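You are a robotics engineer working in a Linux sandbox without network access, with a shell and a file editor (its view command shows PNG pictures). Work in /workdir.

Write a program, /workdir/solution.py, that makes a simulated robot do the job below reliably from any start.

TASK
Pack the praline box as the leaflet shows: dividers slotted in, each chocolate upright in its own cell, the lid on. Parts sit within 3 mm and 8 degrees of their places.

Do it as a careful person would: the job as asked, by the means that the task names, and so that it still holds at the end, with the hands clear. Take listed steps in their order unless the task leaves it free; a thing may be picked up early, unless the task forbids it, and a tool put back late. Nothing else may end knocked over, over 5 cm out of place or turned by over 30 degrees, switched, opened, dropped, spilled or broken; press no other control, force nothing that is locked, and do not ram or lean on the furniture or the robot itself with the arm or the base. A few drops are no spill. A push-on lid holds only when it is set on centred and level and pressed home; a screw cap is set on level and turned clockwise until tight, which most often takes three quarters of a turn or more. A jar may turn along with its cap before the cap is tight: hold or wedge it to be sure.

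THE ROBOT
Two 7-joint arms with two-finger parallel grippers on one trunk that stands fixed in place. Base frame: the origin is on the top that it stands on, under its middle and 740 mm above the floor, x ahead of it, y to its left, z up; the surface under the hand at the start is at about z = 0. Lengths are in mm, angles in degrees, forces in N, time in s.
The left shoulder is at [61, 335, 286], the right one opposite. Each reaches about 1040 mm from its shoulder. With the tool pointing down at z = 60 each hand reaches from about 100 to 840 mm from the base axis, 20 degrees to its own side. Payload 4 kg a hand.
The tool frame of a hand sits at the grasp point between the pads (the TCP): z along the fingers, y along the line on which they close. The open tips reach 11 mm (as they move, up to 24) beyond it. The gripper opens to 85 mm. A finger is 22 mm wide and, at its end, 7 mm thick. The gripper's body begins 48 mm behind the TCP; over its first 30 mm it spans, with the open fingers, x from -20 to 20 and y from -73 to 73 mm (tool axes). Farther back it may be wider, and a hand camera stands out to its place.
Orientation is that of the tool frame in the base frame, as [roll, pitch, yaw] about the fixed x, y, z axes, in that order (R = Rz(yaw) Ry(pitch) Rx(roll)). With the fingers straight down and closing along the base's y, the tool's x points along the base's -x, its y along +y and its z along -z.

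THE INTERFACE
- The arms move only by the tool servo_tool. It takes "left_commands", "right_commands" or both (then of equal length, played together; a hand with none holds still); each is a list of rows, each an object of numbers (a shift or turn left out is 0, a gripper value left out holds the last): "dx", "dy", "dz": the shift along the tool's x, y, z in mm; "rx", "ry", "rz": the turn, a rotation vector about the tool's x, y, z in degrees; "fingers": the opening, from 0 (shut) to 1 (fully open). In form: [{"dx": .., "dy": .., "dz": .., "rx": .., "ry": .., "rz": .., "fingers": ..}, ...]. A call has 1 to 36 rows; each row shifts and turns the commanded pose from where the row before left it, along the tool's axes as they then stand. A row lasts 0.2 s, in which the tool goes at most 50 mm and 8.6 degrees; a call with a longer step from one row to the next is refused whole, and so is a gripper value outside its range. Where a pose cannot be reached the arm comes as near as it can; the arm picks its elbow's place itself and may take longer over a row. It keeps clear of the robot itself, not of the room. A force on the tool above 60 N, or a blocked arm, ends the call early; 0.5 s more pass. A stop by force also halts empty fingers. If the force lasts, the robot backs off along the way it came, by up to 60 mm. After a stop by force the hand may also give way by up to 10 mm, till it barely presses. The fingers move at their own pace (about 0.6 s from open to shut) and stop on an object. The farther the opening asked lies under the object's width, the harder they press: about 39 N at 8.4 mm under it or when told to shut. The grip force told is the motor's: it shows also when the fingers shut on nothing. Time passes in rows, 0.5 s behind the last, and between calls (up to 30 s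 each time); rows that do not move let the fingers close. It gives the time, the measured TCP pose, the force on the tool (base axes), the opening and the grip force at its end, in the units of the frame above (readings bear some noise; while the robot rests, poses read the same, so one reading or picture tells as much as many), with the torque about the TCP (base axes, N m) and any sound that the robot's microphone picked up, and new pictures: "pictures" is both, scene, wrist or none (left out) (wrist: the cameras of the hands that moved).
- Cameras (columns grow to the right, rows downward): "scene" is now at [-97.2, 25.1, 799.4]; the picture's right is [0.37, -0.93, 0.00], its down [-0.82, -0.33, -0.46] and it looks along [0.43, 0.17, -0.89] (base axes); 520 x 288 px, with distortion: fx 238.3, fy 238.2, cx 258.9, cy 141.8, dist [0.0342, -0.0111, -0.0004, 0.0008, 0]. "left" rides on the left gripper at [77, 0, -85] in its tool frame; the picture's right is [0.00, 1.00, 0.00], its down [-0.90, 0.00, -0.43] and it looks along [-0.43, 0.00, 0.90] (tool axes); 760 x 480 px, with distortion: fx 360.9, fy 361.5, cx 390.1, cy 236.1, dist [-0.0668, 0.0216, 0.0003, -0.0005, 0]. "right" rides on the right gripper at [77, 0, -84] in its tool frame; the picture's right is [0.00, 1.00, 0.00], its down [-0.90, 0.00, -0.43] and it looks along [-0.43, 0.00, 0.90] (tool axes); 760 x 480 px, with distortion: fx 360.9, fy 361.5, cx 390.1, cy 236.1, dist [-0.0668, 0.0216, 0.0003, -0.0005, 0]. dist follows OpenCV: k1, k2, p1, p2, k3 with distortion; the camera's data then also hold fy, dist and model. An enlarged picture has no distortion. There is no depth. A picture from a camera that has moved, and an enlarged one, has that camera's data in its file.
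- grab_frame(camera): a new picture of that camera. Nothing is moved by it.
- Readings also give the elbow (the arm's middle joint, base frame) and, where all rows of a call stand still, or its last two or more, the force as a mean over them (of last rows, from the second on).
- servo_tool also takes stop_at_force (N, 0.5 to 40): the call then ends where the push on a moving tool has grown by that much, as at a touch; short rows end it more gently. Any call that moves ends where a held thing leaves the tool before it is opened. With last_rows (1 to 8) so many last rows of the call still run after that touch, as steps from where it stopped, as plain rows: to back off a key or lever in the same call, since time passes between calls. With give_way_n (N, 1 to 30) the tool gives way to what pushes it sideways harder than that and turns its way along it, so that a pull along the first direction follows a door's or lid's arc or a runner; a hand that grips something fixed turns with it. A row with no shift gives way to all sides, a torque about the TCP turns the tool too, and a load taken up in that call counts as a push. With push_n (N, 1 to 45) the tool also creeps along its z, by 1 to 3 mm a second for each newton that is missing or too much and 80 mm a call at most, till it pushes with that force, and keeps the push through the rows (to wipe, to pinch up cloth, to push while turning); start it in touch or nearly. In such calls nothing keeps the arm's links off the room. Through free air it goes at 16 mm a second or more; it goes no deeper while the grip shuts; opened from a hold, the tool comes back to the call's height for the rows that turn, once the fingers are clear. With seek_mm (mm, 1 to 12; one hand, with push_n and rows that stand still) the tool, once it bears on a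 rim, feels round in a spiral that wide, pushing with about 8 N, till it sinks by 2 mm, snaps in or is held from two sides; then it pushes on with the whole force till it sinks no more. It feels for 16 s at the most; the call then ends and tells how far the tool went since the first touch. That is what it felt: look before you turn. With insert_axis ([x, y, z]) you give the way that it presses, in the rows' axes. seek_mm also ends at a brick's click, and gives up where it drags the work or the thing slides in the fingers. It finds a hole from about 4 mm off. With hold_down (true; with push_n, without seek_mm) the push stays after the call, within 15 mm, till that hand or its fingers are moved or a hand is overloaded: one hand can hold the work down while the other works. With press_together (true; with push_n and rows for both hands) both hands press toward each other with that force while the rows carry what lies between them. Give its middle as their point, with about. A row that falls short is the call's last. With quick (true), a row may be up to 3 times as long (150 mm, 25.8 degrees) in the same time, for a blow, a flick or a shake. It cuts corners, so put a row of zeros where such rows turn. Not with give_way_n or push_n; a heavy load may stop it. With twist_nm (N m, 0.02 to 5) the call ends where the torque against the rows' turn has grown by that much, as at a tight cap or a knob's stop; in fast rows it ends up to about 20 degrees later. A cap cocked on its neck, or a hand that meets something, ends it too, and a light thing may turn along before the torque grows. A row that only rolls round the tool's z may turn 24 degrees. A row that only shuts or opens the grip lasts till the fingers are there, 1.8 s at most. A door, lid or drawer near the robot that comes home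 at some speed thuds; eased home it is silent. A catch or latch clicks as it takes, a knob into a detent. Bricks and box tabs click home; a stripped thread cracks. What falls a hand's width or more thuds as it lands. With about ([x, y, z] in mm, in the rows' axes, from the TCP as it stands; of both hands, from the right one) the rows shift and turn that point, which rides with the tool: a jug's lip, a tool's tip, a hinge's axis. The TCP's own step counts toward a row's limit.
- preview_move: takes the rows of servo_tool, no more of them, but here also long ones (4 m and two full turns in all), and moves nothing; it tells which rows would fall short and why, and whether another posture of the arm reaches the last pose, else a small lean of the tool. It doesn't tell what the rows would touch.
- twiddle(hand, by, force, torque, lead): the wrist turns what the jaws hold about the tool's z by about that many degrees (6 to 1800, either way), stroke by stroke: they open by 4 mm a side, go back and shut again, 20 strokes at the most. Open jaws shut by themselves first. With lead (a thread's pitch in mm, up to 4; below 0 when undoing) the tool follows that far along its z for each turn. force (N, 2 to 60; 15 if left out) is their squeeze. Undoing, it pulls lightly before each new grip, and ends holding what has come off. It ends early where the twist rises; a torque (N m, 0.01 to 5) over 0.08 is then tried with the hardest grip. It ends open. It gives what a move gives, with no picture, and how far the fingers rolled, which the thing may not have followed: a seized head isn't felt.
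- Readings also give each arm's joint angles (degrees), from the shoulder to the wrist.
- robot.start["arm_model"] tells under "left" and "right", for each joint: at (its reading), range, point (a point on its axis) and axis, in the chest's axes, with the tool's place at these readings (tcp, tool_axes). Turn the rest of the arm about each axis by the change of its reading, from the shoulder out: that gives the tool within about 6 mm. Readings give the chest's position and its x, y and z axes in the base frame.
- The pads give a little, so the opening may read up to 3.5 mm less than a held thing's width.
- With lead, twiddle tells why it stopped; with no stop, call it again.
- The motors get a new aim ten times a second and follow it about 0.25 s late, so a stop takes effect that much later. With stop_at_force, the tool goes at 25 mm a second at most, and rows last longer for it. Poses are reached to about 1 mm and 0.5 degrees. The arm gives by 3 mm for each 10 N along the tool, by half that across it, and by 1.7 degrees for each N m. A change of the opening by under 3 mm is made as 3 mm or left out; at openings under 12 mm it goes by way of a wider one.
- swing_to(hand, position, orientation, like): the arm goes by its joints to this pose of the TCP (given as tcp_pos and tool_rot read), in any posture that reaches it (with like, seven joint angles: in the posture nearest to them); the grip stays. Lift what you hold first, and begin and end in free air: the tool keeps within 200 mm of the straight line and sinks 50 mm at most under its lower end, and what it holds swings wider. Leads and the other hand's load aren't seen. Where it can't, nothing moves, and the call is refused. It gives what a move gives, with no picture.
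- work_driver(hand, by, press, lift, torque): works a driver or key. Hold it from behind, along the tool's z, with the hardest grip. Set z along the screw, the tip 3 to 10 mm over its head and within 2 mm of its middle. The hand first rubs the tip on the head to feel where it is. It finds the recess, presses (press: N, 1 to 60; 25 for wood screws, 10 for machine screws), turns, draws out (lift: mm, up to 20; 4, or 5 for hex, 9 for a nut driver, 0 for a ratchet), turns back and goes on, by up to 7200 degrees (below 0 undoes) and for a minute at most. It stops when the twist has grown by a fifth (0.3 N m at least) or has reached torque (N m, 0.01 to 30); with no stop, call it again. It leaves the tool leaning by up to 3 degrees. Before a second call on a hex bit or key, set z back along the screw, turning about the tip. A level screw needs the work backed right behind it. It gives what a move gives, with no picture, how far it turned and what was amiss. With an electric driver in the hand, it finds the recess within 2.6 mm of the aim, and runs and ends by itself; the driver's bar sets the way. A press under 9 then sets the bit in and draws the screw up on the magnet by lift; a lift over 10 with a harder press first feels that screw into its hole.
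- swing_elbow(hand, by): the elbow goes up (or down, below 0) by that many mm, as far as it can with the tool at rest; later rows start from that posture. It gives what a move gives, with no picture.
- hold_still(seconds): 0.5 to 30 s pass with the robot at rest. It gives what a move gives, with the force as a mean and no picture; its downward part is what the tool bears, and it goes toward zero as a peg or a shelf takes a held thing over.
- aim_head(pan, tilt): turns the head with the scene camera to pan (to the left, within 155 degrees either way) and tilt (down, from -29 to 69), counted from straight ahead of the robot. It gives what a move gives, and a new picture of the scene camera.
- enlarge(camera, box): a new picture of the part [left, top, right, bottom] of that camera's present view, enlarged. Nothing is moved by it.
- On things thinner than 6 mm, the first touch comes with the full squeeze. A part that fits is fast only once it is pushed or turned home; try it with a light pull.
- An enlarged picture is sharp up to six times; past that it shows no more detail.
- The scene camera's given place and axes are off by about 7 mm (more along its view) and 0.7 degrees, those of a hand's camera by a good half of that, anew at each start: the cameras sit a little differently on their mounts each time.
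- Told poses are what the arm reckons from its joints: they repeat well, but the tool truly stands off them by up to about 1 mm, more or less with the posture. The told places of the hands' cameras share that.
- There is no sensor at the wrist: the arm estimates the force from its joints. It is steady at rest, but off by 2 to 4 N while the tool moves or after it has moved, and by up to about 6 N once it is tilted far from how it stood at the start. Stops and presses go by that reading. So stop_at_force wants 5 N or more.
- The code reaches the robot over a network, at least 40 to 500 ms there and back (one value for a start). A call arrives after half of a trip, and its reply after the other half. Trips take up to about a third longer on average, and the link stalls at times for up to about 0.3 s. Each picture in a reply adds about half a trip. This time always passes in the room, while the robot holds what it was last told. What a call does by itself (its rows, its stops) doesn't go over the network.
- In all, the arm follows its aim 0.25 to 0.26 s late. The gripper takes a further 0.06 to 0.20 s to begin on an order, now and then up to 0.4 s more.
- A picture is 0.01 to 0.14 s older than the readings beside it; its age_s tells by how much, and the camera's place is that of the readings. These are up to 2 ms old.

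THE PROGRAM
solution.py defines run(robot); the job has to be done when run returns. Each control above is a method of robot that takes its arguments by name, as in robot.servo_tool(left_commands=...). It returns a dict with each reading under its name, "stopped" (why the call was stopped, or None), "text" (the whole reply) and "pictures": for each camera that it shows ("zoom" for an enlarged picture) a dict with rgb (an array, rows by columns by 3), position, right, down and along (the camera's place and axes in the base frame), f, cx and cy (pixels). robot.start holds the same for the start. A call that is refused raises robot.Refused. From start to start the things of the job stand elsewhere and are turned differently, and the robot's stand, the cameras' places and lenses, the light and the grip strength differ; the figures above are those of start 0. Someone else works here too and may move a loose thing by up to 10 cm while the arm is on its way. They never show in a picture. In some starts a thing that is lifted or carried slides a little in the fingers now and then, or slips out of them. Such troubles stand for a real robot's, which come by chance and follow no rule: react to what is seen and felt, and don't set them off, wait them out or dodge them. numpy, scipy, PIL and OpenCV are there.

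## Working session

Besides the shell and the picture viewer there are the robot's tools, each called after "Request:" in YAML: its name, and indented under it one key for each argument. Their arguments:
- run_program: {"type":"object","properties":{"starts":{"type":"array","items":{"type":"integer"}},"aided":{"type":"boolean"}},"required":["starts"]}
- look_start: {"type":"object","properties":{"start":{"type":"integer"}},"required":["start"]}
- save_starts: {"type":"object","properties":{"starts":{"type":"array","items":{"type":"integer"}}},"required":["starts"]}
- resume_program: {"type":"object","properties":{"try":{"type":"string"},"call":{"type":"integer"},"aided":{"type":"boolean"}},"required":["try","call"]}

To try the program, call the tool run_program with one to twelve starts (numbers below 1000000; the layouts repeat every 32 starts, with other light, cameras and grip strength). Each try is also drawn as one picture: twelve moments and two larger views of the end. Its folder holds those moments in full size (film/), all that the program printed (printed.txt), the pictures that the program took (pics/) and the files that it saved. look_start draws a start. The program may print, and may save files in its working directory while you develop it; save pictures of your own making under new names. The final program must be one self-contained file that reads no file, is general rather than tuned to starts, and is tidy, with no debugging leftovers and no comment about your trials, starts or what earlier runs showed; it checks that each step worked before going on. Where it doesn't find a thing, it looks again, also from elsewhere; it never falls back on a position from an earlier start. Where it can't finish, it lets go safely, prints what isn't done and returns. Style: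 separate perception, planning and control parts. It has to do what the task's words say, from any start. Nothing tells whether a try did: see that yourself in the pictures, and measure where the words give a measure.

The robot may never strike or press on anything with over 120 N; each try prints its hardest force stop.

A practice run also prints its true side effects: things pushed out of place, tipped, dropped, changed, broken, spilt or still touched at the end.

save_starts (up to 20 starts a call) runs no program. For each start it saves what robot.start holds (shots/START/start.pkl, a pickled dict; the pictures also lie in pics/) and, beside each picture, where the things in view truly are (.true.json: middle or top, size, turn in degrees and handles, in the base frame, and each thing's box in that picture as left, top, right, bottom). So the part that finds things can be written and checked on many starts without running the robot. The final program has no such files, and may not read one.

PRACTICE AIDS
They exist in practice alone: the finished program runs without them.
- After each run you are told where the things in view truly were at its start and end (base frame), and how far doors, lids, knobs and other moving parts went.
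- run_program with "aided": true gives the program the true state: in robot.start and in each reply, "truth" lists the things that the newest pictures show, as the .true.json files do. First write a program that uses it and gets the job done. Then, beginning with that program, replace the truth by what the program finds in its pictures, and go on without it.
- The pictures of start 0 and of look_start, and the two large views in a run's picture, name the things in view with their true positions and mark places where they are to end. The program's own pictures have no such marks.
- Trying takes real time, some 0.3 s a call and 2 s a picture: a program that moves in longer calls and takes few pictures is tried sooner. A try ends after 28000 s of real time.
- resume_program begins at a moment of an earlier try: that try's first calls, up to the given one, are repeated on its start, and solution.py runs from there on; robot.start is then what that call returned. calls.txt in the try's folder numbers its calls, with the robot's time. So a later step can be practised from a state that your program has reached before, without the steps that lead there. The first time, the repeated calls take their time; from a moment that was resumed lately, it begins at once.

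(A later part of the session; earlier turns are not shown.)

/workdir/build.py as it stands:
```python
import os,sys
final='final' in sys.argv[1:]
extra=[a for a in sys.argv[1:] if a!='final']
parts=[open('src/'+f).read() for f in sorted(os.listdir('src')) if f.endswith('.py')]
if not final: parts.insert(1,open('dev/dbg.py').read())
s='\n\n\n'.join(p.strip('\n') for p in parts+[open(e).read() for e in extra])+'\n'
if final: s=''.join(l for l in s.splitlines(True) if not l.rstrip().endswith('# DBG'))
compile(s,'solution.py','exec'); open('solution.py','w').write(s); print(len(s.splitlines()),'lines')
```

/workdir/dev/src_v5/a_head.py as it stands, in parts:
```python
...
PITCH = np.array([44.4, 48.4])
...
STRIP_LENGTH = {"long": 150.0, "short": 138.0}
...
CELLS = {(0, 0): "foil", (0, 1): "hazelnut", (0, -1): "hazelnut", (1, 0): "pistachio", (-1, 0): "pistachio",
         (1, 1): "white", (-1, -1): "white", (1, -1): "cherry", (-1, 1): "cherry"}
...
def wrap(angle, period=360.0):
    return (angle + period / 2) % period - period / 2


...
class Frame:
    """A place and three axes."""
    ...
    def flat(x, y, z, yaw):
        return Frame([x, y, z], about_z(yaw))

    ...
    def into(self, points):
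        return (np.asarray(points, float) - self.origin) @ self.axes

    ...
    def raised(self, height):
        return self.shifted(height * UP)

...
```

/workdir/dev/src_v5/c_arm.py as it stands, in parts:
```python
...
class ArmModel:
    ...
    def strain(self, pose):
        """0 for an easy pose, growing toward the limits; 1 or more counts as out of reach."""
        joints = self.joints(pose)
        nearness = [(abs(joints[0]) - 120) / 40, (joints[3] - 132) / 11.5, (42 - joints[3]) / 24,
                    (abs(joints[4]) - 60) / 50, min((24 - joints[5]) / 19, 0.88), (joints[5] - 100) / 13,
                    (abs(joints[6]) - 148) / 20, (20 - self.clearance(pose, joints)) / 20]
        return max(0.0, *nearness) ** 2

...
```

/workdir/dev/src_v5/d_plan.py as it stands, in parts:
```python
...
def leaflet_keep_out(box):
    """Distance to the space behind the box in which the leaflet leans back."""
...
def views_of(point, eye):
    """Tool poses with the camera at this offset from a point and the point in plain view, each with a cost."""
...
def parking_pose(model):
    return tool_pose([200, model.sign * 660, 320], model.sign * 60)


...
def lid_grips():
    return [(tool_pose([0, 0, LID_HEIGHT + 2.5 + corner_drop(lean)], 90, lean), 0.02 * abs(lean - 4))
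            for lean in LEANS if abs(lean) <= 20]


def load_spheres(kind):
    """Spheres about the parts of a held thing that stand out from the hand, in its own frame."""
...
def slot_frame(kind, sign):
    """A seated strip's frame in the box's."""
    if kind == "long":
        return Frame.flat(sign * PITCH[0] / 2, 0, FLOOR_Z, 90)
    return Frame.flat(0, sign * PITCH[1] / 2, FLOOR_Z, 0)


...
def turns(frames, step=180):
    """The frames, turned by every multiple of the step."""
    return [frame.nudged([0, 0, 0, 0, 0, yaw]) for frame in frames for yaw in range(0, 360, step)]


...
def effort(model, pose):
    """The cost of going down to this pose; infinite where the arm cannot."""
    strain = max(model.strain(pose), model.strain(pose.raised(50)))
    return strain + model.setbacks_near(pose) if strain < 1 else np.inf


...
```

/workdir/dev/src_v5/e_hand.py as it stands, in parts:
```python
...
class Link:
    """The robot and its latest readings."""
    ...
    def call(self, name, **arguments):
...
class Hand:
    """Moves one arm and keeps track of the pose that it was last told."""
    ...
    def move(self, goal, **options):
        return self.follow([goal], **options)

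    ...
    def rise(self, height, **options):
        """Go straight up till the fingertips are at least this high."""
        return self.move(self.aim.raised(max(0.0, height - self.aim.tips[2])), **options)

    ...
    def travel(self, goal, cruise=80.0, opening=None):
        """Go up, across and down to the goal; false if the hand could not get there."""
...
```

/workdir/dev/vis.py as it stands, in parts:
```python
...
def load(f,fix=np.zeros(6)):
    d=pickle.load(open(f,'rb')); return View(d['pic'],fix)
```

View /workdir/runs/040_start196/film.png

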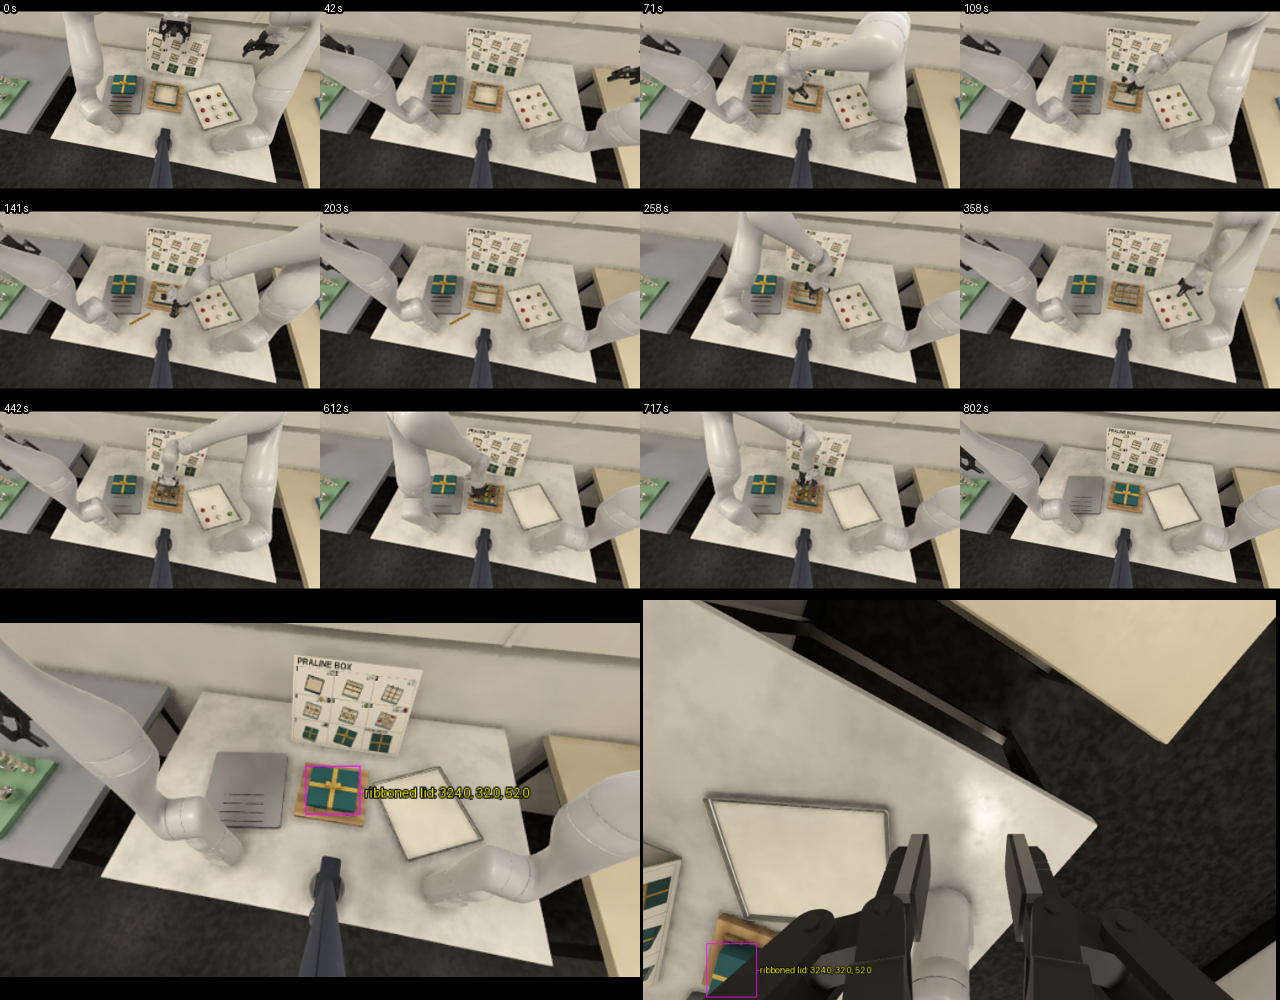

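```bash
cd /workdir && cat dev/dbg.py && grep -n 'DBG' src/*.py | cut -c1-220 && sed -n 1,40p dev/ds.py && cat dev/x21.py | head -70
```

```text
import pickle, sys
np.set_printoptions(suppress=True, precision=2, linewidth=220)


class DBG:
    calls = 0
    time = 0
    truth = None
    meta = []
    log = open("log.txt", "w")

    @classmethod
    def begin(cls, start):
        if "arm_model" in start:
            pickle.dump({k: v for k, v in start.items() if k != "pictures"}, open("start.pkl", "wb"))

    @classmethod
    def called(cls, name, reply):
        cls.calls += 1
        cls.time = reply.get("time", cls.time)
        if "limit" in str(reply.get("stopped")) or (name.startswith("swing") and reply.get("stopped")):
            cls.say("FORCE", name, reply["stopped"][:120])
        if name == "grab_frame":
            cls.truth = reply.get("truth")

    @classmethod
    def say(cls, *what):
        what = [np.round(np.array(w, float), 2) if isinstance(w, (float, tuple)) else w for w in what]
        print(f"[{cls.calls} {cls.time:.0f}]", *what, file=cls.log, flush=True)

    @classmethod
    def looked(cls, hand, picture):
        cls.meta.append(dict(call=cls.calls, side=hand.side, tag=sys._getframe(2).f_code.co_name,
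                             pic={k: v for k, v in picture.items() if k != "rgb"}, tool=(hand.pose.origin, hand.pose.axes),
                             width=hand.width, mount=hand.mount.copy(), gains=hand.gains, truth=cls.truth))
        pickle.dump(cls.meta, open("meta.pkl", "wb"))

    @classmethod
    def true(cls, name, near):
        c = [t for t in cls.truth or [] if name in t["name"]]
        if not c:
            return ""
        t = min(c, key=lambda t: np.linalg.norm(t["centre"] - near.origin))
        return "TRUE %d %d %d y%d t%d" % (*t['centre'], t['yaw'], t['tilt'])

    @classmethod
    def cell(cls, kind, cell):
        b = [t for t in cls.truth or [] if t["name"] == "praline box"]
        c = [t for t in cls.truth or [] if kind in t["name"]]
        if not b or not c: return ""
        box = Frame.flat(*b[0]["centre"], wrap(b[0]["yaw"] + 90, 180))
        e = [(box.into(t["centre"]) - [*(PITCH * cell), 0], t["tilt"]) for t in c]
        return "TRUE %s t%d" % min(e, key=lambda p: np.linalg.norm(p[0]))

    @classmethod
    def dump(cls):
        odd = False
        for t in cls.truth or []:
            if t["tilt"] > 6 and "leaflet" not in t["name"] or t["centre"][2] < 14 and "board" not in t["name"] and "tray" not in t["name"] and "jig" not in t["name"]:
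                cls.say("   ODD", t["name"], t["centre"], t["yaw"], t["tilt"]); odd = odd or t["tilt"] > 20
        return odd


def fr(frame):
    return "(%.1f %.1f %.1f | %.1f %.1f %.1f)" % (*frame.origin, *Rotation.from_matrix(frame.axes).as_euler('xyz', degrees=True))


src/b3_parts.py:166:    DBG.say("   ends", near, far)  # DBG
src/b5_stray.py:59:    DBG.say("   lifts", np.array(lifts[1]), np.array(lifts[-1]))  # DBG
src/b5_stray.py:157:        DBG.say("   bar", len(points), bar[2].sum(), fr(middle), overlap, support, top)  # DBG
src/e_hand.py:40:        DBG.called(name, reply)  # DBG
src/e_hand.py:90:            DBG.say("SLIP", self.pose.tips, self.width, self.read("grasp_force"), reply["stopped"], len(commands))  # DBG
src/e_hand.py:108:                DBG.say("lag", self.side, goal.gap(self.pose), [k for k in reply if "reach" in k])  # DBG
src/e_hand.py:111:                DBG.say("SHORT", self.side, goal.gap(self.pose), reply["stopped"], self.read("joint angles"), self.model.joints(goal))  # DBG
src/e_hand.py:211:        DBG.looked(self, picture)  # DBG
src/f_pack.py:5:        DBG.begin(robot.start)  # DBG
src/f_pack.py:45:        DBG.say("squeeze", *[hand.full_squeeze for hand in self.hands.values()])  # DBG
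src/f_pack.py:91:            DBG.say("calib", side, len(views), mount, fr(box), support)  # DBG
src/f_pack.py:119:        DBG.say("  box", fr(self.box.inverse() @ box), better, worse, DBG.true("praline box", box))  # DBG
src/f_pack.py:206:            DBG.say("plan", kind, transfer.side, transfer.cost, transfer.grip.tips, transfer.part.yaw, transfer.grip.lean, transfer.goal.yaw)  # DBG
src/f_pack.py:214:                DBG.say("  part", fr(part), DBG.true(kind, part))  # DBG
src/f_pack.py:219:                    DBG.say("  standing", len(seen), *[fr(frame) for _, frame in self.standing])  # DBG
src/f_pack.py:221:            DBG.say("  NOT THERE", fr(transfer.part), DBG.true(kind, transfer.part))  # DBG
src/f_pack.py:237:            DBG.say("  touch", fr(pose.inverse() @ hand.pose), hand.read("ft_force"))  # DBG
src/f_pack.py:248:        DBG.say("  grip", hand.width, hand.read("grasp_force"), fr(transfer.part.inverse() @ hand.pose), hand.read("ft_force"))  # DBG
src/f_pack.py:270:            DBG.say("  held", fr(hand.part.inverse() @ strip), 0, hand.width, DBG.true(kind, strip))  # DBG
src/f_pack.py:274:        DBG.say("plan slide", slide.side, slide.cost, fr(slide.pose), slide.shift)  # DBG
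src/f_pack.py:279:            DBG.say("  touch", hand.pose.origin - slide.pose.origin, hand.read("ft_force"))  # DBG
src/f_pack.py:281:            DBG.say("  press", hand.pose.origin - slide.pose.origin, hand.read("ft_force"))  # DBG
src/f_pack.py:283:            DBG.say("  slid", hand.pose.origin - slide.pose.origin, hand.read("ft_force"))  # DBG
src/f_pack.py:298:        DBG.say("plan stray", transfer.side, transfer.cost, transfer.grip.tips, transfer.grip.lean)  # DBG
src/f_pack.py:308:                DBG.say("plan twin", fr(twin))  # DBG
src/f_pack.py:321:        DBG.say("plan handover", give.side, give.cost, give.grip.tips, take.cost, take.grip.tips, take.grip.lean, fr(plan.meeting))  # DBG
src/f_pack.py:327:        DBG.say("  edge grip", giver.width, giver.read("grasp_force"), fr(give.part.inverse() @ Frame(giver.pose.tips)), giver.read("ft_force"))  # DBG
src/f_pack.py:334:        DBG.say("  meeting", fr(giver.part.inverse() @ strip), DBG.true(kind, strip), fr(strip.nudged([0, 0, 9, 0, 0, 0])))  # DBG
src/f_pack.py:340:        DBG.say("  taken", taker.width, taker.read("ft_force"), giver.read("ft_force"))  # DBG
src/f_pack.py:354:            DBG.say("strays", place, *map(fr, strips), *[DBG.true(kind, strip) for strip in strays])  # DBG
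src/f_pack.py:370:        DBG.say("END", kind, DBG.true(kind, self.box @ seat), DBG.true("praline box", self.box))  # DBG
src/f_pack.py:397:  # DBG
src/f_pack.py:398:        def report(tag):  # DBG
src/f_pack.py:399:            e = (self.box @ slot).inverse() @ hand.part  # DBG
src/f_pack.py:400:            a = np.radians(e.yaw) * 72  # DBG
src/f_pack.py:401:            DBG.say(f"  {tag} along {e.origin[0]:.2f} lat {e.origin[1] + a:.2f} {e.origin[1] - a:.2f} z {e.origin[2] + FLOOR_Z:.1f} pitch {e.lean:.2f}", hand.read("ft_force"))  # DBG
src/f_pack.py:410:        report("in")  # DBG
src/f_pack.py:418:            report("down")  # DBG
src/f_pack.py:434:            DBG.say("CELL", kind, cell, offset[:2], support, praline_kind(view, praline), hand.side, pose.yaw, pose.lean, DBG.cell(kind, cell))  # DBG
src/f_pack.py:449:        DBG.say("  over", hand.width, hand.read("grasp_force"), fr(hand.part), DBG.true(CELLS[cell], hand.part))  # DBG
src/f_pack.py:452:        DBG.say("  down", fr((self.box @ goal).inverse() @ hand.part), hand.width, hand.read("ft_force"))  # DBG
src/f_pack.py:466:        DBG.say("  pinch", hand.side, shift[:2], fr(self.box.inverse() @ hand.pose), hand.width, hand.read("grasp_force"), hand.read("ft_force"))  # DBG
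src/f_pack.py:491:        DBG.say("  held", fr(hand.part.inverse() @ lid), support, fr(lid), DBG.true("lid", lid))  # DBG
src/f_pack.py:503:            DBG.say("END lid", fr(error), support, DBG.true("lid", self.box), DBG.true("praline box", self.box))  # DBG
src/f_pack.py:513:                DBG.say("plan lid shift", shift)  # DBG
src/f_pack.py:537:        DBG.say("  down", fr(self.box.inverse() @ hand.part), hand.read("ft_force"))  # DBG
src/f_pack.py:566:        DBG.dump()  # DBG
src/f_pack.py:580:                DBG.say("SETBACK", name, trouble)  # DBG
import pickle,glob,numpy as np,cv2
np.set_printoptions(suppress=True,precision=2,linewidth=200)
def dataset(st):
    return pickle.load(open(glob.glob(f'runs/013_start{st}/data.pkl')[0],'rb'))
STARTS=[1,2,9,16,25,27]
def sheet(ims,cols,scale,out='v/a.png'):
    ims=[cv2.resize(np.ascontiguousarray(np.clip(i,0,255).astype(np.uint8)),None,fx=scale,fy=scale,interpolation=cv2.INTER_AREA if scale<1 else cv2.INTER_LINEAR) for i in ims]
    ims=[i if i.ndim==3 else np.dstack([i]*3) for i in ims]
    h=max(i.shape[0] for i in ims); w=max(i.shape[1] for i in ims); rows=-(-len(ims)//cols)
    S=np.zeros((rows*h,cols*w,3),np.uint8)
    for k,i in enumerate(ims): S[k//cols*h:k//cols*h+i.shape[0],k%cols*w:k%cols*w+i.shape[1]]=i
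    cv2.imwrite(out,S[:,:,::-1])
class Dropper(Packer):
    def get_ready(self):
        super().get_ready()
        if self.rng.random() < 0.5:
            old = self.locate("lid")[0]
            strip = self.locate("short")[0]
            hand, _ = self.take("lid", lid_grips(), turns([self.box.inverse() @ old]))
            lid = hand.part
            way = lid.axes[:, 0] * np.sign(lid.into(strip.origin)[0])
            shift = way * self.rng.choice([14, 18, 21])
            goal = hand.aim.shifted(shift)
            hand.follow([hand.aim.raised(6), goal.raised(6)], step=4)
            hand.feel(goal.raised(-2))
            hand.release(34)
            hand.rise(100)
            DBG.say("FALL lid shifted", shift)
            self.sightings.parts.append(("lid", old, 0.9))

    def insert_strip(self, hand, kind, slot):
        key = (kind, len(self.seated))
        if key not in self.dropped and len(self.seated) < 3 and hand.part.origin[2] < 30:
            self.dropped.add(key)
            hand.move(hand.aim.raised(14), step=7)
            hand.move(hand.aim.raised(self.rng.choice([8, 20])), step=7)
            way = hand.part.axes[:, 1] * np.sign(hand.part.into(self.locate("lid")[0].origin)[1])
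            aside = self.rng.choice([10, 14, 18, 44, 50])
            hand.move(hand.aim.shifted(aside * way + hand.part.axes[:, 0] * self.rng.uniform(-8, 8)))
            roll = self.rng.choice([-25, 25])
            hand.move(hand.carrying(hand.part.nudged([0, 0, 0, roll, 0, 0])))
            DBG.say("FALL", kind, aside, roll, fr(hand.part))
            hand.release(30)
            raise Slipped("test drop")
        self.dropped.add(key)
        super().insert_strip(hand, kind, slot)

    def fill_cell(self, cell):
        pass

    def centre_praline(self, cell):
        pass


def run(robot):
    p = Dropper(robot)
    p.dropped = set()
    p.rng = np.random.default_rng(int(abs(robot.start["left_tcp_pos"][0] * 1000 + robot.start["right_tcp_pos"][1] * 77)))
    print("undone", p.pack())
    p.park(p.hands[p.working])
```

```bash
cd /workdir && python3 - <<'E'
import pickle,glob
s=pickle.load(open(glob.glob('runs/039_start181/start.pkl')[0],'rb'))
base={'chest position':list(map(float,s['chest position'])),'chest axes':[list(map(float,a)) for a in s['chest axes']],
      'arm_model':{k:{'point':[list(map(float,v['point'][0]))]} for k,v in s['arm_model'].items()}}
open('dev/x23.py','w').write('BASE = %r\n'%base+'''

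def run(robot):
    link = Link(robot)
    hands = {side: Hand(link, side, BASE) for side in ("left", "right")}
    truth = link.call("grab_frame", camera="scene")["truth"]
    t = next(t for t in truth if "lid" in t["name"])
    lid = Frame.flat(*t["centre"][:2], 34, wrap(t["yaw"] + 90, 180))
    print("lid", t["centre"], t["yaw"], t["tilt"])
    for hand in hands.values():
        hand.model.keep_out = leaflet_keep_out(lid)
    cost, side, pose = min(((effort(h.model, part @ grip) + c, s, part @ grip) for s, h in hands.items() for part in turns([lid])
                            for grip, c in lid_grips()), key=lambda o: o[0])
    hand, other = hands[side], hands["left" if side == "right" else "right"]
    hand.travel(pose.raised(50), cruise=150, opening=34)
    hand.move(pose, step=8)
    hand.grip(lid, 0, 10, load_spheres("lid"))
    hand.rise(110, step=4)
    hand.travel(parking_pose(hand.model), cruise=150)
    seen = {}
    point = lid.origin
    for eye in ([0, 0, 230], [-80, 0, 220], [0, 90, 220], [0, -90, 220]):
        pose = min(views_of(point, np.array(eye, float)), key=lambda o: o[1] + other.model.strain(o[0]))[0]
        other.travel(pose, cruise=150, opening=85)
        for t in link.call("grab_frame", camera=other.side)["truth"]:
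            seen[t["name"], tuple(np.round(np.array(t["centre"]) / 10))] = t
        if sum("divider strip" in k[0] for k in seen) >= 4 and any(k[0] == "praline box" for k in seen):
            break
    b = next(t for t in seen.values() if t["name"] == "praline box")
    box = Frame.flat(*b["centre"][:2], 0, wrap(b["yaw"] + 90, 180))
    out = [f"box {b['centre']} yaw {b['yaw']}"]
    for cell, kind in CELLS.items():
        e = [(box.into(t["centre"]) - [*(PITCH * cell), 34], t["tilt"]) for t in seen.values() if kind in t["name"]]
        e, tilt = min(e, key=lambda p: np.linalg.norm(p[0]))
        out.append(f"{kind[:3]} {np.linalg.norm(e):.1f}/{tilt:.0f}")
    for kind, sign in product(STRIP_LENGTH, (1, -1)):
        seat = box @ slot_frame(kind, sign)
        e = [(np.linalg.norm(seat.into(t["centre"]) - [0, 0, 9]), wrap(t["yaw"] - seat.yaw, 180), t["tilt"]) for t in seen.values() if kind + " divider" in t["name"]]
        out.append(kind + (" %.1f/%.0f/%.0f" % min(e) if e else " unseen"))
    print("; ".join(out))
''')
E
python3 build.py final dev/x23.py; for s in 192 193 194 195 196 197 198 199 200 201 202 203; do tail -1 runs/040_start$s/calls.txt; done
```

```text
2109 lines
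430 759.3 s servo_tool
468 761.8 s servo_tool
561 937.3 s servo_tool
579 1047.3 s servo_tool
492 802.2 s servo_tool
471 756.3 s servo_tool
478 796.0 s servo_tool
552 1057.7 s servo_tool
531 989.7 s servo_tool
550 960.6 s servo_tool
498 777.0 s servo_tool
532 871.7 s servo_tool
```

Request:
resume_program:
  try: "040_start196"
  call: 492
  aided: true

```text
start 196: the program ran to its end; ended at 832 s after 12 calls; force stops 0; side effects: pb lid is still touched; picture: runs/041_start196/film.png
truly, at the start (base frame, mm): long divider strip middle [159.0, 318.0, 22.0], turned -82.0 degrees; long divider strip middle [192.0, 323.0, 22.0], turned -82.0 degrees; short divider strip middle [225.0, 328.0, 22.0], turned -82.0 degrees; short divider strip middle [257.0, 333.0, 22.0], turned -82.0 degrees; ribboned lid middle [359.0, 348.0, 38.0], turned -82.0 degrees; cherry bonbon middle [261.0, -226.0, 16.0], turned -64.0 degrees; pistachio praline middle [330.0, -370.0, 16.0], turned -24.0 degrees; white truffle middle [296.0, -298.0, 16.0], turned 16.0 degrees; hazelnut praline middle [368.0, -264.0, 16.0], turned 56.0 degrees; foil bonbon middle [402.0, -336.0, 16.0], turned 96.0 degrees; hazelnut praline middle [333.0, -191.0, 16.0], turned 136.0 degrees; white truffle middle [232.0, -328.0, 16.0], turned 176.0 degrees; pistachio praline middle [267.0, -400.0, 16.0], turned -144.0 degrees; cherry bonbon middle [198.0, -256.0, 16.0], turned -104.0 degrees; praline leaflet middle [622.0, 18.0, 133.0], turned -91.0 degrees; praline box middle [325.0, 35.0, 34.0], turned -90.0 degrees
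truly, at the end (base frame, mm): long divider strip middle [302.0, 31.0, 31.0], turned -90.0 degrees; long divider strip middle [346.0, 31.0, 31.0], turned -90.0 degrees; short divider strip middle [324.0, 55.0, 31.0], turned -180.0 degrees; short divider strip middle [324.0, 8.0, 31.0], turned -180.0 degrees; ribboned lid middle [199.0, 659.0, 317.0], turned -120.0 degrees; cherry bonbon middle [370.0, -17.0, 34.0], turned 124.0 degrees; pistachio praline middle [370.0, 32.0, 34.0], turned 158.0 degrees; white truffle middle [369.0, 81.0, 34.0], turned -153.0 degrees; hazelnut praline middle [323.0, 79.0, 34.0], turned -57.0 degrees; foil bonbon middle [325.0, 32.0, 34.0], turned -142.0 degrees; hazelnut praline middle [325.0, -16.0, 34.0], turned 147.0 degrees; white truffle middle [280.0, -16.0, 34.0], turned -29.0 degrees; pistachio praline middle [280.0, 30.0, 34.0], turned -110.0 degrees; cherry bonbon middle [280.0, 81.0, 34.0], turned 87.0 degrees; praline box middle [324.0, 31.0, 34.0], turned -90.0 degrees; packing jig middle [325.0, 31.0, 13.0], turned -90.0 degrees
lid [324.0, 32.0, 52.0] -90.0 0
box [324.0, 31.0, 34.0] yaw -90.0; foi 1.4/0; haz 1.1/0; haz 1.7/0; pis 1.9/0; pis 1.1/0; whi 1.7/0; whi 1.5/0; che 1.6/0; che 1.6/0; long 0.2/0/0; long 0.2/0/0; short 0.2/0/0; short 1.2/0/0
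```

Request:
resume_program:
  try: "040_start192"
  call: 430
  aided: true

```text
start 192: the program ran to its end; ended at 786 s after 10 calls; force stops 0; side effects: pb lid is still touched; picture: runs/042_start192/film.png
truly, at the start (base frame, mm): long divider strip middle [185.0, 542.0, 22.0], turned -93.0 degrees; long divider strip middle [218.0, 540.0, 22.0], turned -93.0 degrees; short divider strip middle [251.0, 539.0, 22.0], turned -93.0 degrees; short divider strip middle [284.0, 537.0, 22.0], turned -93.0 degrees; ribboned lid middle [387.0, 532.0, 38.0], turned -93.0 degrees; cherry bonbon middle [219.0, -45.0, 16.0], turned -83.0 degrees; pistachio praline middle [237.0, -203.0, 16.0], turned -43.0 degrees; white truffle middle [228.0, -124.0, 16.0], turned -3.0 degrees; hazelnut praline middle [308.0, -115.0, 16.0], turned 37.0 degrees; foil bonbon middle [317.0, -194.0, 16.0], turned 77.0 degrees; hazelnut praline middle [298.0, -35.0, 16.0], turned 117.0 degrees; white truffle middle [159.0, -132.0, 16.0], turned 157.0 degrees; pistachio praline middle [168.0, -212.0, 16.0], turned -163.0 degrees; cherry bonbon middle [149.0, -53.0, 16.0], turned -123.0 degrees; praline box middle [325.0, 185.0, 34.0], turned -90.0 degrees; praline leaflet middle [584.0, 141.0, 133.0], turned -87.0 degrees
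truly, at the end (base frame, mm): long divider strip middle [304.0, 184.0, 31.0], turned 90.0 degrees; long divider strip middle [349.0, 184.0, 31.0], turned 90.0 degrees; short divider strip middle [327.0, 208.0, 31.0], turned 180.0 degrees; short divider strip middle [327.0, 160.0, 31.0], turned 180.0 degrees; ribboned lid middle [199.0, 660.0, 315.0], turned 60.0 degrees; cherry bonbon middle [283.0, 233.0, 34.0], turned -118.0 degrees; pistachio praline middle [372.0, 183.0, 34.0], turned 103.0 degrees; white truffle middle [372.0, 233.0, 34.0], turned -175.0 degrees; hazelnut praline middle [327.0, 233.0, 34.0], turned 3.0 degrees; foil bonbon middle [327.0, 185.0, 34.0], turned -162.0 degrees; hazelnut praline middle [327.0, 136.0, 34.0], turned -61.0 degrees; white truffle middle [282.0, 136.0, 34.0], turned 115.0 degrees; pistachio praline middle [282.0, 184.0, 34.0], turned 170.0 degrees; cherry bonbon middle [372.0, 136.0, 34.0], turned 66.0 degrees; praline box middle [327.0, 184.0, 34.0], turned -90.0 degrees; packing jig middle [326.0, 184.0, 13.0], turned -90.0 degrees
lid [327.0, 183.0, 52.0] 90.0 0
box [327.0, 184.0, 34.0] yaw -90.0; foi 1.0/0; haz 0.6/0; haz 0.4/0; pis 1.2/0; pis 0.6/0; whi 0.8/0; whi 0.7/0; che 0.7/0; che 0.7/0; long 0.2/0/0; long 0.8/0/0; short 0.2/0/0; short 0.2/0/0
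```

Request:
resume_program:
  try: "040_start193"
  call: 468
  aided: true

```text
start 193: the program ran to its end; ended at 804 s after 16 calls; force stops 0; side effects: pb lid is still touched; picture: runs/043_start193/film.png
truly, at the start (base frame, mm): long divider strip middle [110.0, 625.0, 22.0], turned -110.0 degrees; long divider strip middle [141.0, 613.0, 22.0], turned -110.0 degrees; short divider strip middle [172.0, 602.0, 22.0], turned -110.0 degrees; short divider strip middle [203.0, 591.0, 22.0], turned -110.0 degrees; ribboned lid middle [300.0, 555.0, 38.0], turned -110.0 degrees; cherry bonbon middle [217.0, -15.0, 16.0], turned -77.0 degrees; pistachio praline middle [252.0, -171.0, 16.0], turned -37.0 degrees; white truffle middle [234.0, -93.0, 16.0], turned 3.0 degrees; hazelnut praline middle [312.0, -75.0, 16.0], turned 43.0 degrees; foil bonbon middle [330.0, -153.0, 16.0], turned 83.0 degrees; hazelnut praline middle [295.0, 3.0, 16.0], turned 123.0 degrees; white truffle middle [166.0, -108.0, 16.0], turned 163.0 degrees; pistachio praline middle [184.0, -186.0, 16.0], turned -157.0 degrees; cherry bonbon middle [148.0, -30.0, 16.0], turned -117.0 degrees; divider board middle [235.0, 579.0, 10.0], turned -110.0 degrees; praline tray middle [254.0, -89.0, 6.0], turned -77.0 degrees
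truly, at the end (base frame, mm): long divider strip middle [254.0, 233.0, 31.0], turned 90.0 degrees; long divider strip middle [299.0, 233.0, 31.0], turned 90.0 degrees; short divider strip middle [276.0, 257.0, 31.0], turned 180.0 degrees; short divider strip middle [276.0, 209.0, 31.0], turned 180.0 degrees; ribboned lid middle [198.0, -659.0, 317.0], turned -60.0 degrees; cherry bonbon middle [321.0, 186.0, 34.0], turned -32.0 degrees; pistachio praline middle [322.0, 234.0, 34.0], turned 120.0 degrees; white truffle middle [321.0, 282.0, 34.0], turned 48.0 degrees; hazelnut praline middle [276.0, 186.0, 34.0], turned 89.0 degrees; foil bonbon middle [277.0, 234.0, 34.0], turned 57.0 degrees; hazelnut praline middle [278.0, 282.0, 34.0], turned 167.0 degrees; white truffle middle [233.0, 184.0, 34.0], turned 146.0 degrees; pistachio praline middle [232.0, 233.0, 34.0], turned 138.0 degrees; cherry bonbon middle [233.0, 283.0, 34.0], turned -135.0 degrees; praline box middle [277.0, 233.0, 34.0], turned -90.0 degrees; packing jig middle [276.0, 234.0, 13.0], turned -90.0 degrees
lid [276.0, 233.0, 52.0] 90.0 0
box [277.0, 233.0, 34.0] yaw -90.0; foi 1.0/0; haz 1.2/0; haz 1.7/0; pis 1.2/0; pis 0.6/0; whi 0.7/0; whi 0.7/0; che 1.5/0; che 1.6/0; long 0.2/0/0; long 0.8/0/0; short 1.0/0/0; short 1.0/0/0
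```

Request:
resume_program:
  try: "040_start194"
  call: 561
  aided: true

```text
start 194: the program ran to its end; ended at 972 s after 14 calls; force stops 0; side effects: pb lid is still touched; picture: runs/044_start194/film.png
truly, at the start (base frame, mm): long divider strip middle [136.0, 88.0, 22.0], turned -89.0 degrees; long divider strip middle [169.0, 89.0, 22.0], turned -89.0 degrees; short divider strip middle [202.0, 89.0, 22.0], turned -89.0 degrees; short divider strip middle [235.0, 90.0, 22.0], turned -89.0 degrees; ribboned lid middle [338.0, 92.0, 38.0], turned -89.0 degrees; cherry bonbon middle [318.0, -471.0, 16.0], turned -96.0 degrees; pistachio praline middle [300.0, -630.0, 16.0], turned -56.0 degrees; white truffle middle [309.0, -550.0, 16.0], turned -16.0 degrees; hazelnut praline middle [389.0, -559.0, 16.0], turned 24.0 degrees; foil bonbon middle [380.0, -638.0, 16.0], turned 64.0 degrees; hazelnut praline middle [398.0, -479.0, 16.0], turned 104.0 degrees; white truffle middle [240.0, -542.0, 16.0], turned 144.0 degrees; pistachio praline middle [231.0, -622.0, 16.0], turned -176.0 degrees; cherry bonbon middle [249.0, -463.0, 16.0], turned -136.0 degrees; praline tray middle [329.0, -552.0, 6.0], turned -96.0 degrees; praline leaflet middle [619.0, -178.0, 133.0], turned -92.0 degrees
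truly, at the end (base frame, mm): long divider strip middle [304.0, -215.0, 31.0], turned 90.0 degrees; long divider strip middle [348.0, -215.0, 31.0], turned 90.0 degrees; short divider strip middle [327.0, -190.0, 31.0], turned 180.0 degrees; short divider strip middle [327.0, -240.0, 31.0], turned 180.0 degrees; ribboned lid middle [200.0, 660.0, 316.0], turned -120.0 degrees; cherry bonbon middle [370.0, -265.0, 34.0], turned -23.0 degrees; pistachio praline middle [369.0, -216.0, 34.0], turned -110.0 degrees; white truffle middle [370.0, -167.0, 34.0], turned 150.0 degrees; hazelnut praline middle [326.0, -167.0, 34.0], turned -150.0 degrees; foil bonbon middle [327.0, -215.0, 34.0], turned 161.0 degrees; hazelnut praline middle [325.0, -264.0, 34.0], turned -119.0 degrees; white truffle middle [282.0, -264.0, 34.0], turned -177.0 degrees; pistachio praline middle [283.0, -214.0, 34.0], turned -149.0 degrees; cherry bonbon middle [281.0, -167.0, 34.0], turned -63.0 degrees; praline box middle [326.0, -215.0, 34.0], turned -90.0 degrees; packing jig middle [326.0, -215.0, 13.0], turned -90.0 degrees
lid [327.0, -215.0, 52.0] 90.0 0
box [326.0, -215.0, 34.0] yaw -90.0; foi 1.0/0; haz 0.4/0; haz 1.2/0; pis 1.7/0; pis 1.7/0; whi 0.6/0; whi 0.7/0; che 1.6/0; che 0.7/0; long 0.2/0/0; long 0.2/0/0; short 1.3/0/0; short 1.3/0/0
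```

Request:
resume_program:
  try: "040_start195"
  call: 579
  aided: true

```text
start 195: the program ran to its end; ended at 1088 s after 15 calls; force stops 0; side effects: pb lid is still touched; picture: runs/045_start195/film.png
truly, at the start (base frame, mm): long divider strip middle [91.0, 624.0, 22.0], turned -109.0 degrees; long divider strip middle [123.0, 613.0, 22.0], turned -109.0 degrees; short divider strip middle [154.0, 603.0, 22.0], turned -109.0 degrees; short divider strip middle [185.0, 592.0, 22.0], turned -109.0 degrees; ribboned lid middle [283.0, 559.0, 38.0], turned -109.0 degrees; cherry bonbon middle [200.0, -31.0, 16.0], turned -87.0 degrees; pistachio praline middle [210.0, -191.0, 16.0], turned -47.0 degrees; white truffle middle [205.0, -111.0, 16.0], turned -7.0 degrees; hazelnut praline middle [285.0, -106.0, 16.0], turned 33.0 degrees; foil bonbon middle [289.0, -186.0, 16.0], turned 73.0 degrees; hazelnut praline middle [280.0, -26.0, 16.0], turned 113.0 degrees; white truffle middle [135.0, -115.0, 16.0], turned 153.0 degrees; pistachio praline middle [140.0, -195.0, 16.0], turned -167.0 degrees; cherry bonbon middle [130.0, -35.0, 16.0], turned -127.0 degrees; divider board middle [217.0, 581.0, 10.0], turned -109.0 degrees; praline leaflet middle [529.0, 225.0, 133.0], turned -86.0 degrees
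truly, at the end (base frame, mm): long divider strip middle [297.0, 235.0, 31.0], turned 90.0 degrees; long divider strip middle [252.0, 235.0, 31.0], turned 90.0 degrees; short divider strip middle [275.0, 211.0, 31.0], turned 180.0 degrees; short divider strip middle [275.0, 259.0, 31.0], turned 180.0 degrees; ribboned lid middle [199.0, -660.0, 315.0], turned -60.0 degrees; cherry bonbon middle [231.0, 284.0, 34.0], turned 149.0 degrees; pistachio praline middle [230.0, 234.0, 34.0], turned -74.0 degrees; white truffle middle [231.0, 187.0, 34.0], turned -56.0 degrees; hazelnut praline middle [276.0, 283.0, 34.0], turned -103.0 degrees; foil bonbon middle [275.0, 235.0, 34.0], turned 59.0 degrees; hazelnut praline middle [275.0, 188.0, 34.0], turned 153.0 degrees; white truffle middle [320.0, 284.0, 34.0], turned 117.0 degrees; pistachio praline middle [319.0, 236.0, 34.0], turned -109.0 degrees; cherry bonbon middle [319.0, 187.0, 34.0], turned -51.0 degrees; praline box middle [275.0, 235.0, 34.0], turned -90.0 degrees; packing jig middle [275.0, 235.0, 13.0], turned -90.0 degrees
lid [275.0, 235.0, 52.0] 90.0 0
box [275.0, 235.0, 34.0] yaw -90.0; foi 0.0/0; haz 1.1/0; haz 1.4/0; pis 1.1/0; pis 1.2/0; whi 0.8/0; whi 0.6/0; che 0.6/0; che 0.7/0; long 0.2/0/0; long 0.8/0/0; short 0.2/0/0; short 0.2/0/0
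```

Request:
resume_program:
  try: "040_start197"
  call: 471
  aided: true

```text
start 197: the program ran to its end; ended at 796 s after 16 calls; force stops 0; side effects: pb lid is still touched; picture: runs/046_start197/film.png
truly, at the start (base frame, mm): long divider strip middle [133.0, 113.0, 22.0], turned -99.0 degrees; long divider strip middle [166.0, 108.0, 22.0], turned -99.0 degrees; short divider strip middle [198.0, 102.0, 22.0], turned -99.0 degrees; short divider strip middle [231.0, 97.0, 22.0], turned -99.0 degrees; ribboned lid middle [333.0, 80.0, 38.0], turned -99.0 degrees; cherry bonbon middle [233.0, -485.0, 16.0], turned -85.0 degrees; pistachio praline middle [246.0, -645.0, 16.0], turned -45.0 degrees; white truffle middle [239.0, -565.0, 16.0], turned -5.0 degrees; hazelnut praline middle [319.0, -559.0, 16.0], turned 35.0 degrees; foil bonbon middle [326.0, -639.0, 16.0], turned 75.0 degrees; hazelnut praline middle [313.0, -479.0, 16.0], turned 115.0 degrees; white truffle middle [170.0, -571.0, 16.0], turned 155.0 degrees; pistachio praline middle [176.0, -651.0, 16.0], turned -165.0 degrees; cherry bonbon middle [163.0, -491.0, 16.0], turned -125.0 degrees; praline tray middle [259.0, -564.0, 6.0], turned -85.0 degrees; praline box middle [325.0, -215.0, 34.0], turned -90.0 degrees
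truly, at the end (base frame, mm): long divider strip middle [348.0, -215.0, 31.0], turned 90.0 degrees; long divider strip middle [305.0, -214.0, 31.0], turned 90.0 degrees; short divider strip middle [327.0, -191.0, 31.0], turned -180.0 degrees; short divider strip middle [326.0, -239.0, 31.0], turned -180.0 degrees; ribboned lid middle [199.0, 661.0, 315.0], turned 60.0 degrees; cherry bonbon middle [370.0, -264.0, 34.0], turned -11.0 degrees; pistachio praline middle [370.0, -214.0, 34.0], turned -129.0 degrees; white truffle middle [371.0, -167.0, 34.0], turned 93.0 degrees; hazelnut praline middle [326.0, -166.0, 34.0], turned 28.0 degrees; foil bonbon middle [327.0, -214.0, 34.0], turned -160.0 degrees; hazelnut praline middle [327.0, -262.0, 34.0], turned -176.0 degrees; white truffle middle [283.0, -264.0, 34.0], turned -63.0 degrees; pistachio praline middle [282.0, -215.0, 34.0], turned -144.0 degrees; cherry bonbon middle [283.0, -167.0, 34.0], turned -27.0 degrees; praline box middle [326.0, -215.0, 34.0], turned -90.0 degrees; packing jig middle [326.0, -215.0, 13.0], turned -90.0 degrees
lid [326.0, -215.0, 52.0] -90.0 0
box [326.0, -215.0, 34.0] yaw -90.0; foi 1.4/0; haz 0.6/0; haz 1.7/0; pis 1.1/0; pis 0.4/0; whi 0.7/0; whi 1.5/0; che 0.7/0; che 1.5/0; long 0.2/0/0; long 1.6/0/0; short 1.0/0/0; short 0.2/0/0
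```

Request:
resume_program:
  try: "040_start198"
  call: 478
  aided: true

```text
start 198: the program ran to its end; ended at 834 s after 15 calls; force stops 0; side effects: pb lid is still touched; picture: runs/047_start198/film.png
truly, at the start (base frame, mm): long divider strip middle [128.0, 108.0, 22.0], turned -94.0 degrees; long divider strip middle [161.0, 105.0, 22.0], turned -94.0 degrees; short divider strip middle [193.0, 103.0, 22.0], turned -94.0 degrees; short divider strip middle [226.0, 101.0, 22.0], turned -94.0 degrees; ribboned lid middle [329.0, 93.0, 38.0], turned -94.0 degrees; cherry bonbon middle [316.0, -477.0, 16.0], turned -114.0 degrees; white truffle middle [283.0, -550.0, 16.0], turned -34.0 degrees; hazelnut praline middle [356.0, -583.0, 16.0], turned 6.0 degrees; foil bonbon middle [323.0, -656.0, 16.0], turned 46.0 degrees; hazelnut praline middle [389.0, -510.0, 16.0], turned 86.0 degrees; cherry bonbon middle [252.0, -448.0, 16.0], turned -154.0 degrees; praline leaflet middle [615.0, -209.0, 133.0], turned -91.0 degrees; praline tray middle [301.0, -558.0, 6.0], turned -114.0 degrees; praline box middle [325.0, -215.0, 34.0], turned -90.0 degrees; packing jig middle [325.0, -215.0, 13.0], turned -90.0 degrees; divider board middle [260.0, 98.0, 10.0], turned -94.0 degrees
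truly, at the end (base frame, mm): long divider strip middle [348.0, -214.0, 31.0], turned 90.0 degrees; long divider strip middle [303.0, -215.0, 31.0], turned 90.0 degrees; short divider strip middle [326.0, -190.0, 31.0], turned -180.0 degrees; short divider strip middle [326.0, -239.0, 31.0], turned 180.0 degrees; ribboned lid middle [200.0, 660.0, 312.0], turned -120.0 degrees; cherry bonbon middle [370.0, -264.0, 34.0], turned -31.0 degrees; pistachio praline middle [371.0, -214.0, 34.0], turned -160.0 degrees; white truffle middle [370.0, -167.0, 34.0], turned 63.0 degrees; hazelnut praline middle [325.0, -262.0, 34.0], turned 48.0 degrees; foil bonbon middle [326.0, -213.0, 34.0], turned -159.0 degrees; hazelnut praline middle [326.0, -166.0, 34.0], turned -84.0 degrees; white truffle middle [281.0, -264.0, 34.0], turned 176.0 degrees; pistachio praline middle [281.0, -216.0, 34.0], turned -172.0 degrees; cherry bonbon middle [282.0, -167.0, 34.0], turned -87.0 degrees; praline box middle [325.0, -214.0, 34.0], turned -90.0 degrees; packing jig middle [325.0, -215.0, 13.0], turned -90.0 degrees
lid [325.0, -215.0, 52.0] 90.0 0
box [325.0, -214.0, 34.0] yaw -90.0; foi 1.4/0; haz 1.1/0; haz 0.4/0; pis 1.6/0; pis 2.0/0; whi 1.5/0; whi 1.6/0; che 1.7/0; che 2.0/0; long 0.8/0/0; long 1.0/0/0; short 1.0/0/0; short 1.3/0/0
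```

Request:
resume_program:
  try: "040_start199"
  call: 552
  aided: true

```text
start 199: the program ran to its end; ended at 1089 s after 10 calls; force stops 0; side effects: pb lid is still touched; picture: runs/048_start199/film.png
truly, at the start (base frame, mm): long divider strip middle [169.0, 319.0, 22.0], turned -85.0 degrees; long divider strip middle [202.0, 322.0, 22.0], turned -85.0 degrees; short divider strip middle [235.0, 325.0, 22.0], turned -85.0 degrees; short divider strip middle [267.0, 328.0, 22.0], turned -85.0 degrees; ribboned lid middle [370.0, 337.0, 38.0], turned -85.0 degrees; cherry bonbon middle [300.0, -279.0, 16.0], turned -87.0 degrees; pistachio praline middle [309.0, -438.0, 16.0], turned -47.0 degrees; white truffle middle [305.0, -359.0, 16.0], turned -7.0 degrees; hazelnut praline middle [385.0, -354.0, 16.0], turned 33.0 degrees; foil bonbon middle [389.0, -434.0, 16.0], turned 73.0 degrees; hazelnut praline middle [380.0, -274.0, 16.0], turned 113.0 degrees; white truffle middle [235.0, -363.0, 16.0], turned 153.0 degrees; pistachio praline middle [239.0, -443.0, 16.0], turned -167.0 degrees; cherry bonbon middle [230.0, -283.0, 16.0], turned -127.0 degrees; praline leaflet middle [611.0, -95.0, 133.0], turned -93.0 degrees; praline box middle [325.0, -15.0, 34.0], turned -90.0 degrees
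truly, at the end (base frame, mm): long divider strip middle [348.0, -15.0, 31.0], turned 90.0 degrees; long divider strip middle [304.0, -15.0, 31.0], turned -90.0 degrees; short divider strip middle [326.0, 9.0, 31.0], turned 0.0 degrees; short divider strip middle [326.0, -39.0, 31.0], turned 0.0 degrees; ribboned lid middle [200.0, 659.0, 316.0], turned 60.0 degrees; cherry bonbon middle [281.0, 33.0, 34.0], turned -72.0 degrees; pistachio praline middle [282.0, -16.0, 34.0], turned 167.0 degrees; white truffle middle [280.0, -63.0, 34.0], turned 29.0 degrees; hazelnut praline middle [327.0, -64.0, 34.0], turned -164.0 degrees; foil bonbon middle [326.0, -16.0, 34.0], turned 15.0 degrees; hazelnut praline middle [325.0, 34.0, 34.0], turned -89.0 degrees; white truffle middle [371.0, 32.0, 34.0], turned 110.0 degrees; pistachio praline middle [369.0, -15.0, 34.0], turned -2.0 degrees; cherry bonbon middle [369.0, -64.0, 34.0], turned -153.0 degrees; praline box middle [326.0, -15.0, 34.0], turned -90.0 degrees; packing jig middle [325.0, -15.0, 13.0], turned -90.0 degrees
lid [326.0, -15.0, 52.0] 90.0 0
box [326.0, -15.0, 34.0] yaw -90.0; foi 1.0/0; haz 1.2/0; haz 1.2/0; pis 1.4/0; pis 1.1/0; whi 1.5/0; whi 1.6/0; che 1.5/0; che 0.7/0; long 0.2/0/0; long 0.2/0/0; short 0.2/0/0; short 0.2/0/0
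```

Request:
resume_program:
  try: "040_start200"
  call: 531
  aided: true

```text
start 200: the program ran to its end; ended at 1019 s after 10 calls; force stops 0; side effects: pb lid is still touched; picture: runs/049_start200/film.png
truly, at the start (base frame, mm): long divider strip middle [179.0, 282.0, 22.0], turned -88.0 degrees; long divider strip middle [212.0, 283.0, 22.0], turned -88.0 degrees; short divider strip middle [245.0, 284.0, 22.0], turned -88.0 degrees; short divider strip middle [278.0, 285.0, 22.0], turned -88.0 degrees; ribboned lid middle [381.0, 288.0, 38.0], turned -88.0 degrees; cherry bonbon middle [327.0, -259.0, 16.0], turned -95.0 degrees; pistachio praline middle [313.0, -419.0, 16.0], turned -55.0 degrees; white truffle middle [320.0, -339.0, 16.0], turned -15.0 degrees; hazelnut praline middle [400.0, -346.0, 16.0], turned 25.0 degrees; foil bonbon middle [393.0, -425.0, 16.0], turned 65.0 degrees; hazelnut praline middle [406.0, -266.0, 16.0], turned 105.0 degrees; white truffle middle [250.0, -333.0, 16.0], turned 145.0 degrees; pistachio praline middle [244.0, -413.0, 16.0], turned -175.0 degrees; cherry bonbon middle [257.0, -253.0, 16.0], turned -135.0 degrees; praline leaflet middle [623.0, -25.0, 133.0], turned -89.0 degrees; praline tray middle [340.0, -341.0, 6.0], turned -95.0 degrees
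truly, at the end (base frame, mm): long divider strip middle [305.0, -14.0, 31.0], turned 90.0 degrees; long divider strip middle [349.0, -14.0, 31.0], turned -90.0 degrees; short divider strip middle [326.0, 10.0, 31.0], turned 180.0 degrees; short divider strip middle [327.0, -38.0, 31.0], turned 180.0 degrees; ribboned lid middle [200.0, 658.0, 316.0], turned -120.0 degrees; cherry bonbon middle [371.0, -61.0, 34.0], turned -85.0 degrees; pistachio praline middle [372.0, -14.0, 34.0], turned -26.0 degrees; white truffle middle [282.0, -62.0, 34.0], turned 28.0 degrees; hazelnut praline middle [327.0, -62.0, 34.0], turned -177.0 degrees; foil bonbon middle [327.0, -14.0, 34.0], turned -173.0 degrees; hazelnut praline middle [327.0, 34.0, 34.0], turned -90.0 degrees; white truffle middle [371.0, 35.0, 34.0], turned -35.0 degrees; pistachio praline middle [283.0, -13.0, 34.0], turned -141.0 degrees; cherry bonbon middle [283.0, 35.0, 34.0], turned 59.0 degrees; praline box middle [326.0, -14.0, 34.0], turned -90.0 degrees; packing jig middle [326.0, -15.0, 13.0], turned -90.0 degrees
lid [326.0, -13.0, 52.0] -90.0 0
box [326.0, -14.0, 34.0] yaw -90.0; foi 1.0/0; haz 1.1/0; haz 1.1/0; pis 1.6/0; pis 1.7/0; whi 0.8/0; whi 0.6/0; che 1.5/0; che 1.5/0; long 0.8/0/0; long 1.2/0/0; short 0.2/0/0; short 1.0/0/0
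```

Request:
resume_program:
  try: "040_start201"
  call: 550
  aided: true

```text
start 201: the program ran to its end; ended at 997 s after 15 calls; force stops 0; side effects: pb lid is still touched; picture: runs/050_start201/film.png
truly, at the start (base frame, mm): long divider strip middle [206.0, 61.0, 22.0], turned -84.0 degrees; long divider strip middle [238.0, 65.0, 22.0], turned -84.0 degrees; short divider strip middle [271.0, 68.0, 22.0], turned -84.0 degrees; short divider strip middle [304.0, 72.0, 22.0], turned -84.0 degrees; ribboned lid middle [406.0, 83.0, 38.0], turned -84.0 degrees; cherry bonbon middle [239.0, -475.0, 16.0], turned -83.0 degrees; pistachio praline middle [260.0, -634.0, 16.0], turned -43.0 degrees; white truffle middle [250.0, -555.0, 16.0], turned -3.0 degrees; hazelnut praline middle [329.0, -544.0, 16.0], turned 37.0 degrees; foil bonbon middle [339.0, -624.0, 16.0], turned 77.0 degrees; hazelnut praline middle [319.0, -465.0, 16.0], turned 117.0 degrees; praline tray middle [270.0, -552.0, 6.0], turned -83.0 degrees; praline leaflet middle [622.0, -214.0, 133.0], turned -88.0 degrees; divider board middle [338.0, 75.0, 10.0], turned -84.0 degrees; praline box middle [325.0, -215.0, 34.0], turned -90.0 degrees; packing jig middle [325.0, -215.0, 13.0], turned -90.0 degrees
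truly, at the end (base frame, mm): long divider strip middle [304.0, -214.0, 31.0], turned 90.0 degrees; long divider strip middle [348.0, -214.0, 31.0], turned 90.0 degrees; short divider strip middle [326.0, -239.0, 31.0], turned 0.0 degrees; short divider strip middle [325.0, -190.0, 31.0], turned 180.0 degrees; ribboned lid middle [200.0, 660.0, 310.0], turned -120.0 degrees; cherry bonbon middle [371.0, -264.0, 34.0], turned -89.0 degrees; pistachio praline middle [369.0, -214.0, 34.0], turned -131.0 degrees; white truffle middle [371.0, -166.0, 34.0], turned 91.0 degrees; hazelnut praline middle [327.0, -165.0, 34.0], turned -155.0 degrees; foil bonbon middle [326.0, -216.0, 34.0], turned -161.0 degrees; hazelnut praline middle [326.0, -263.0, 34.0], turned -175.0 degrees; white truffle middle [280.0, -262.0, 34.0], turned -152.0 degrees; pistachio praline middle [282.0, -215.0, 34.0], turned -146.0 degrees; cherry bonbon middle [281.0, -166.0, 34.0], turned -32.0 degrees; praline box middle [325.0, -214.0, 34.0], turned -90.0 degrees; packing jig middle [325.0, -215.0, 13.0], turned -90.0 degrees
lid [325.0, -215.0, 52.0] 90.0 0
box [325.0, -214.0, 34.0] yaw -90.0; foi 2.2/0; haz 2.1/0; haz 1.2/0; pis 0.4/0; pis 1.7/0; whi 1.6/0; whi 0.7/0; che 2.3/0; che 0.6/0; long 0.8/0/0; long 1.2/0/0; short 0.2/0/0; short 1.3/0/0
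```

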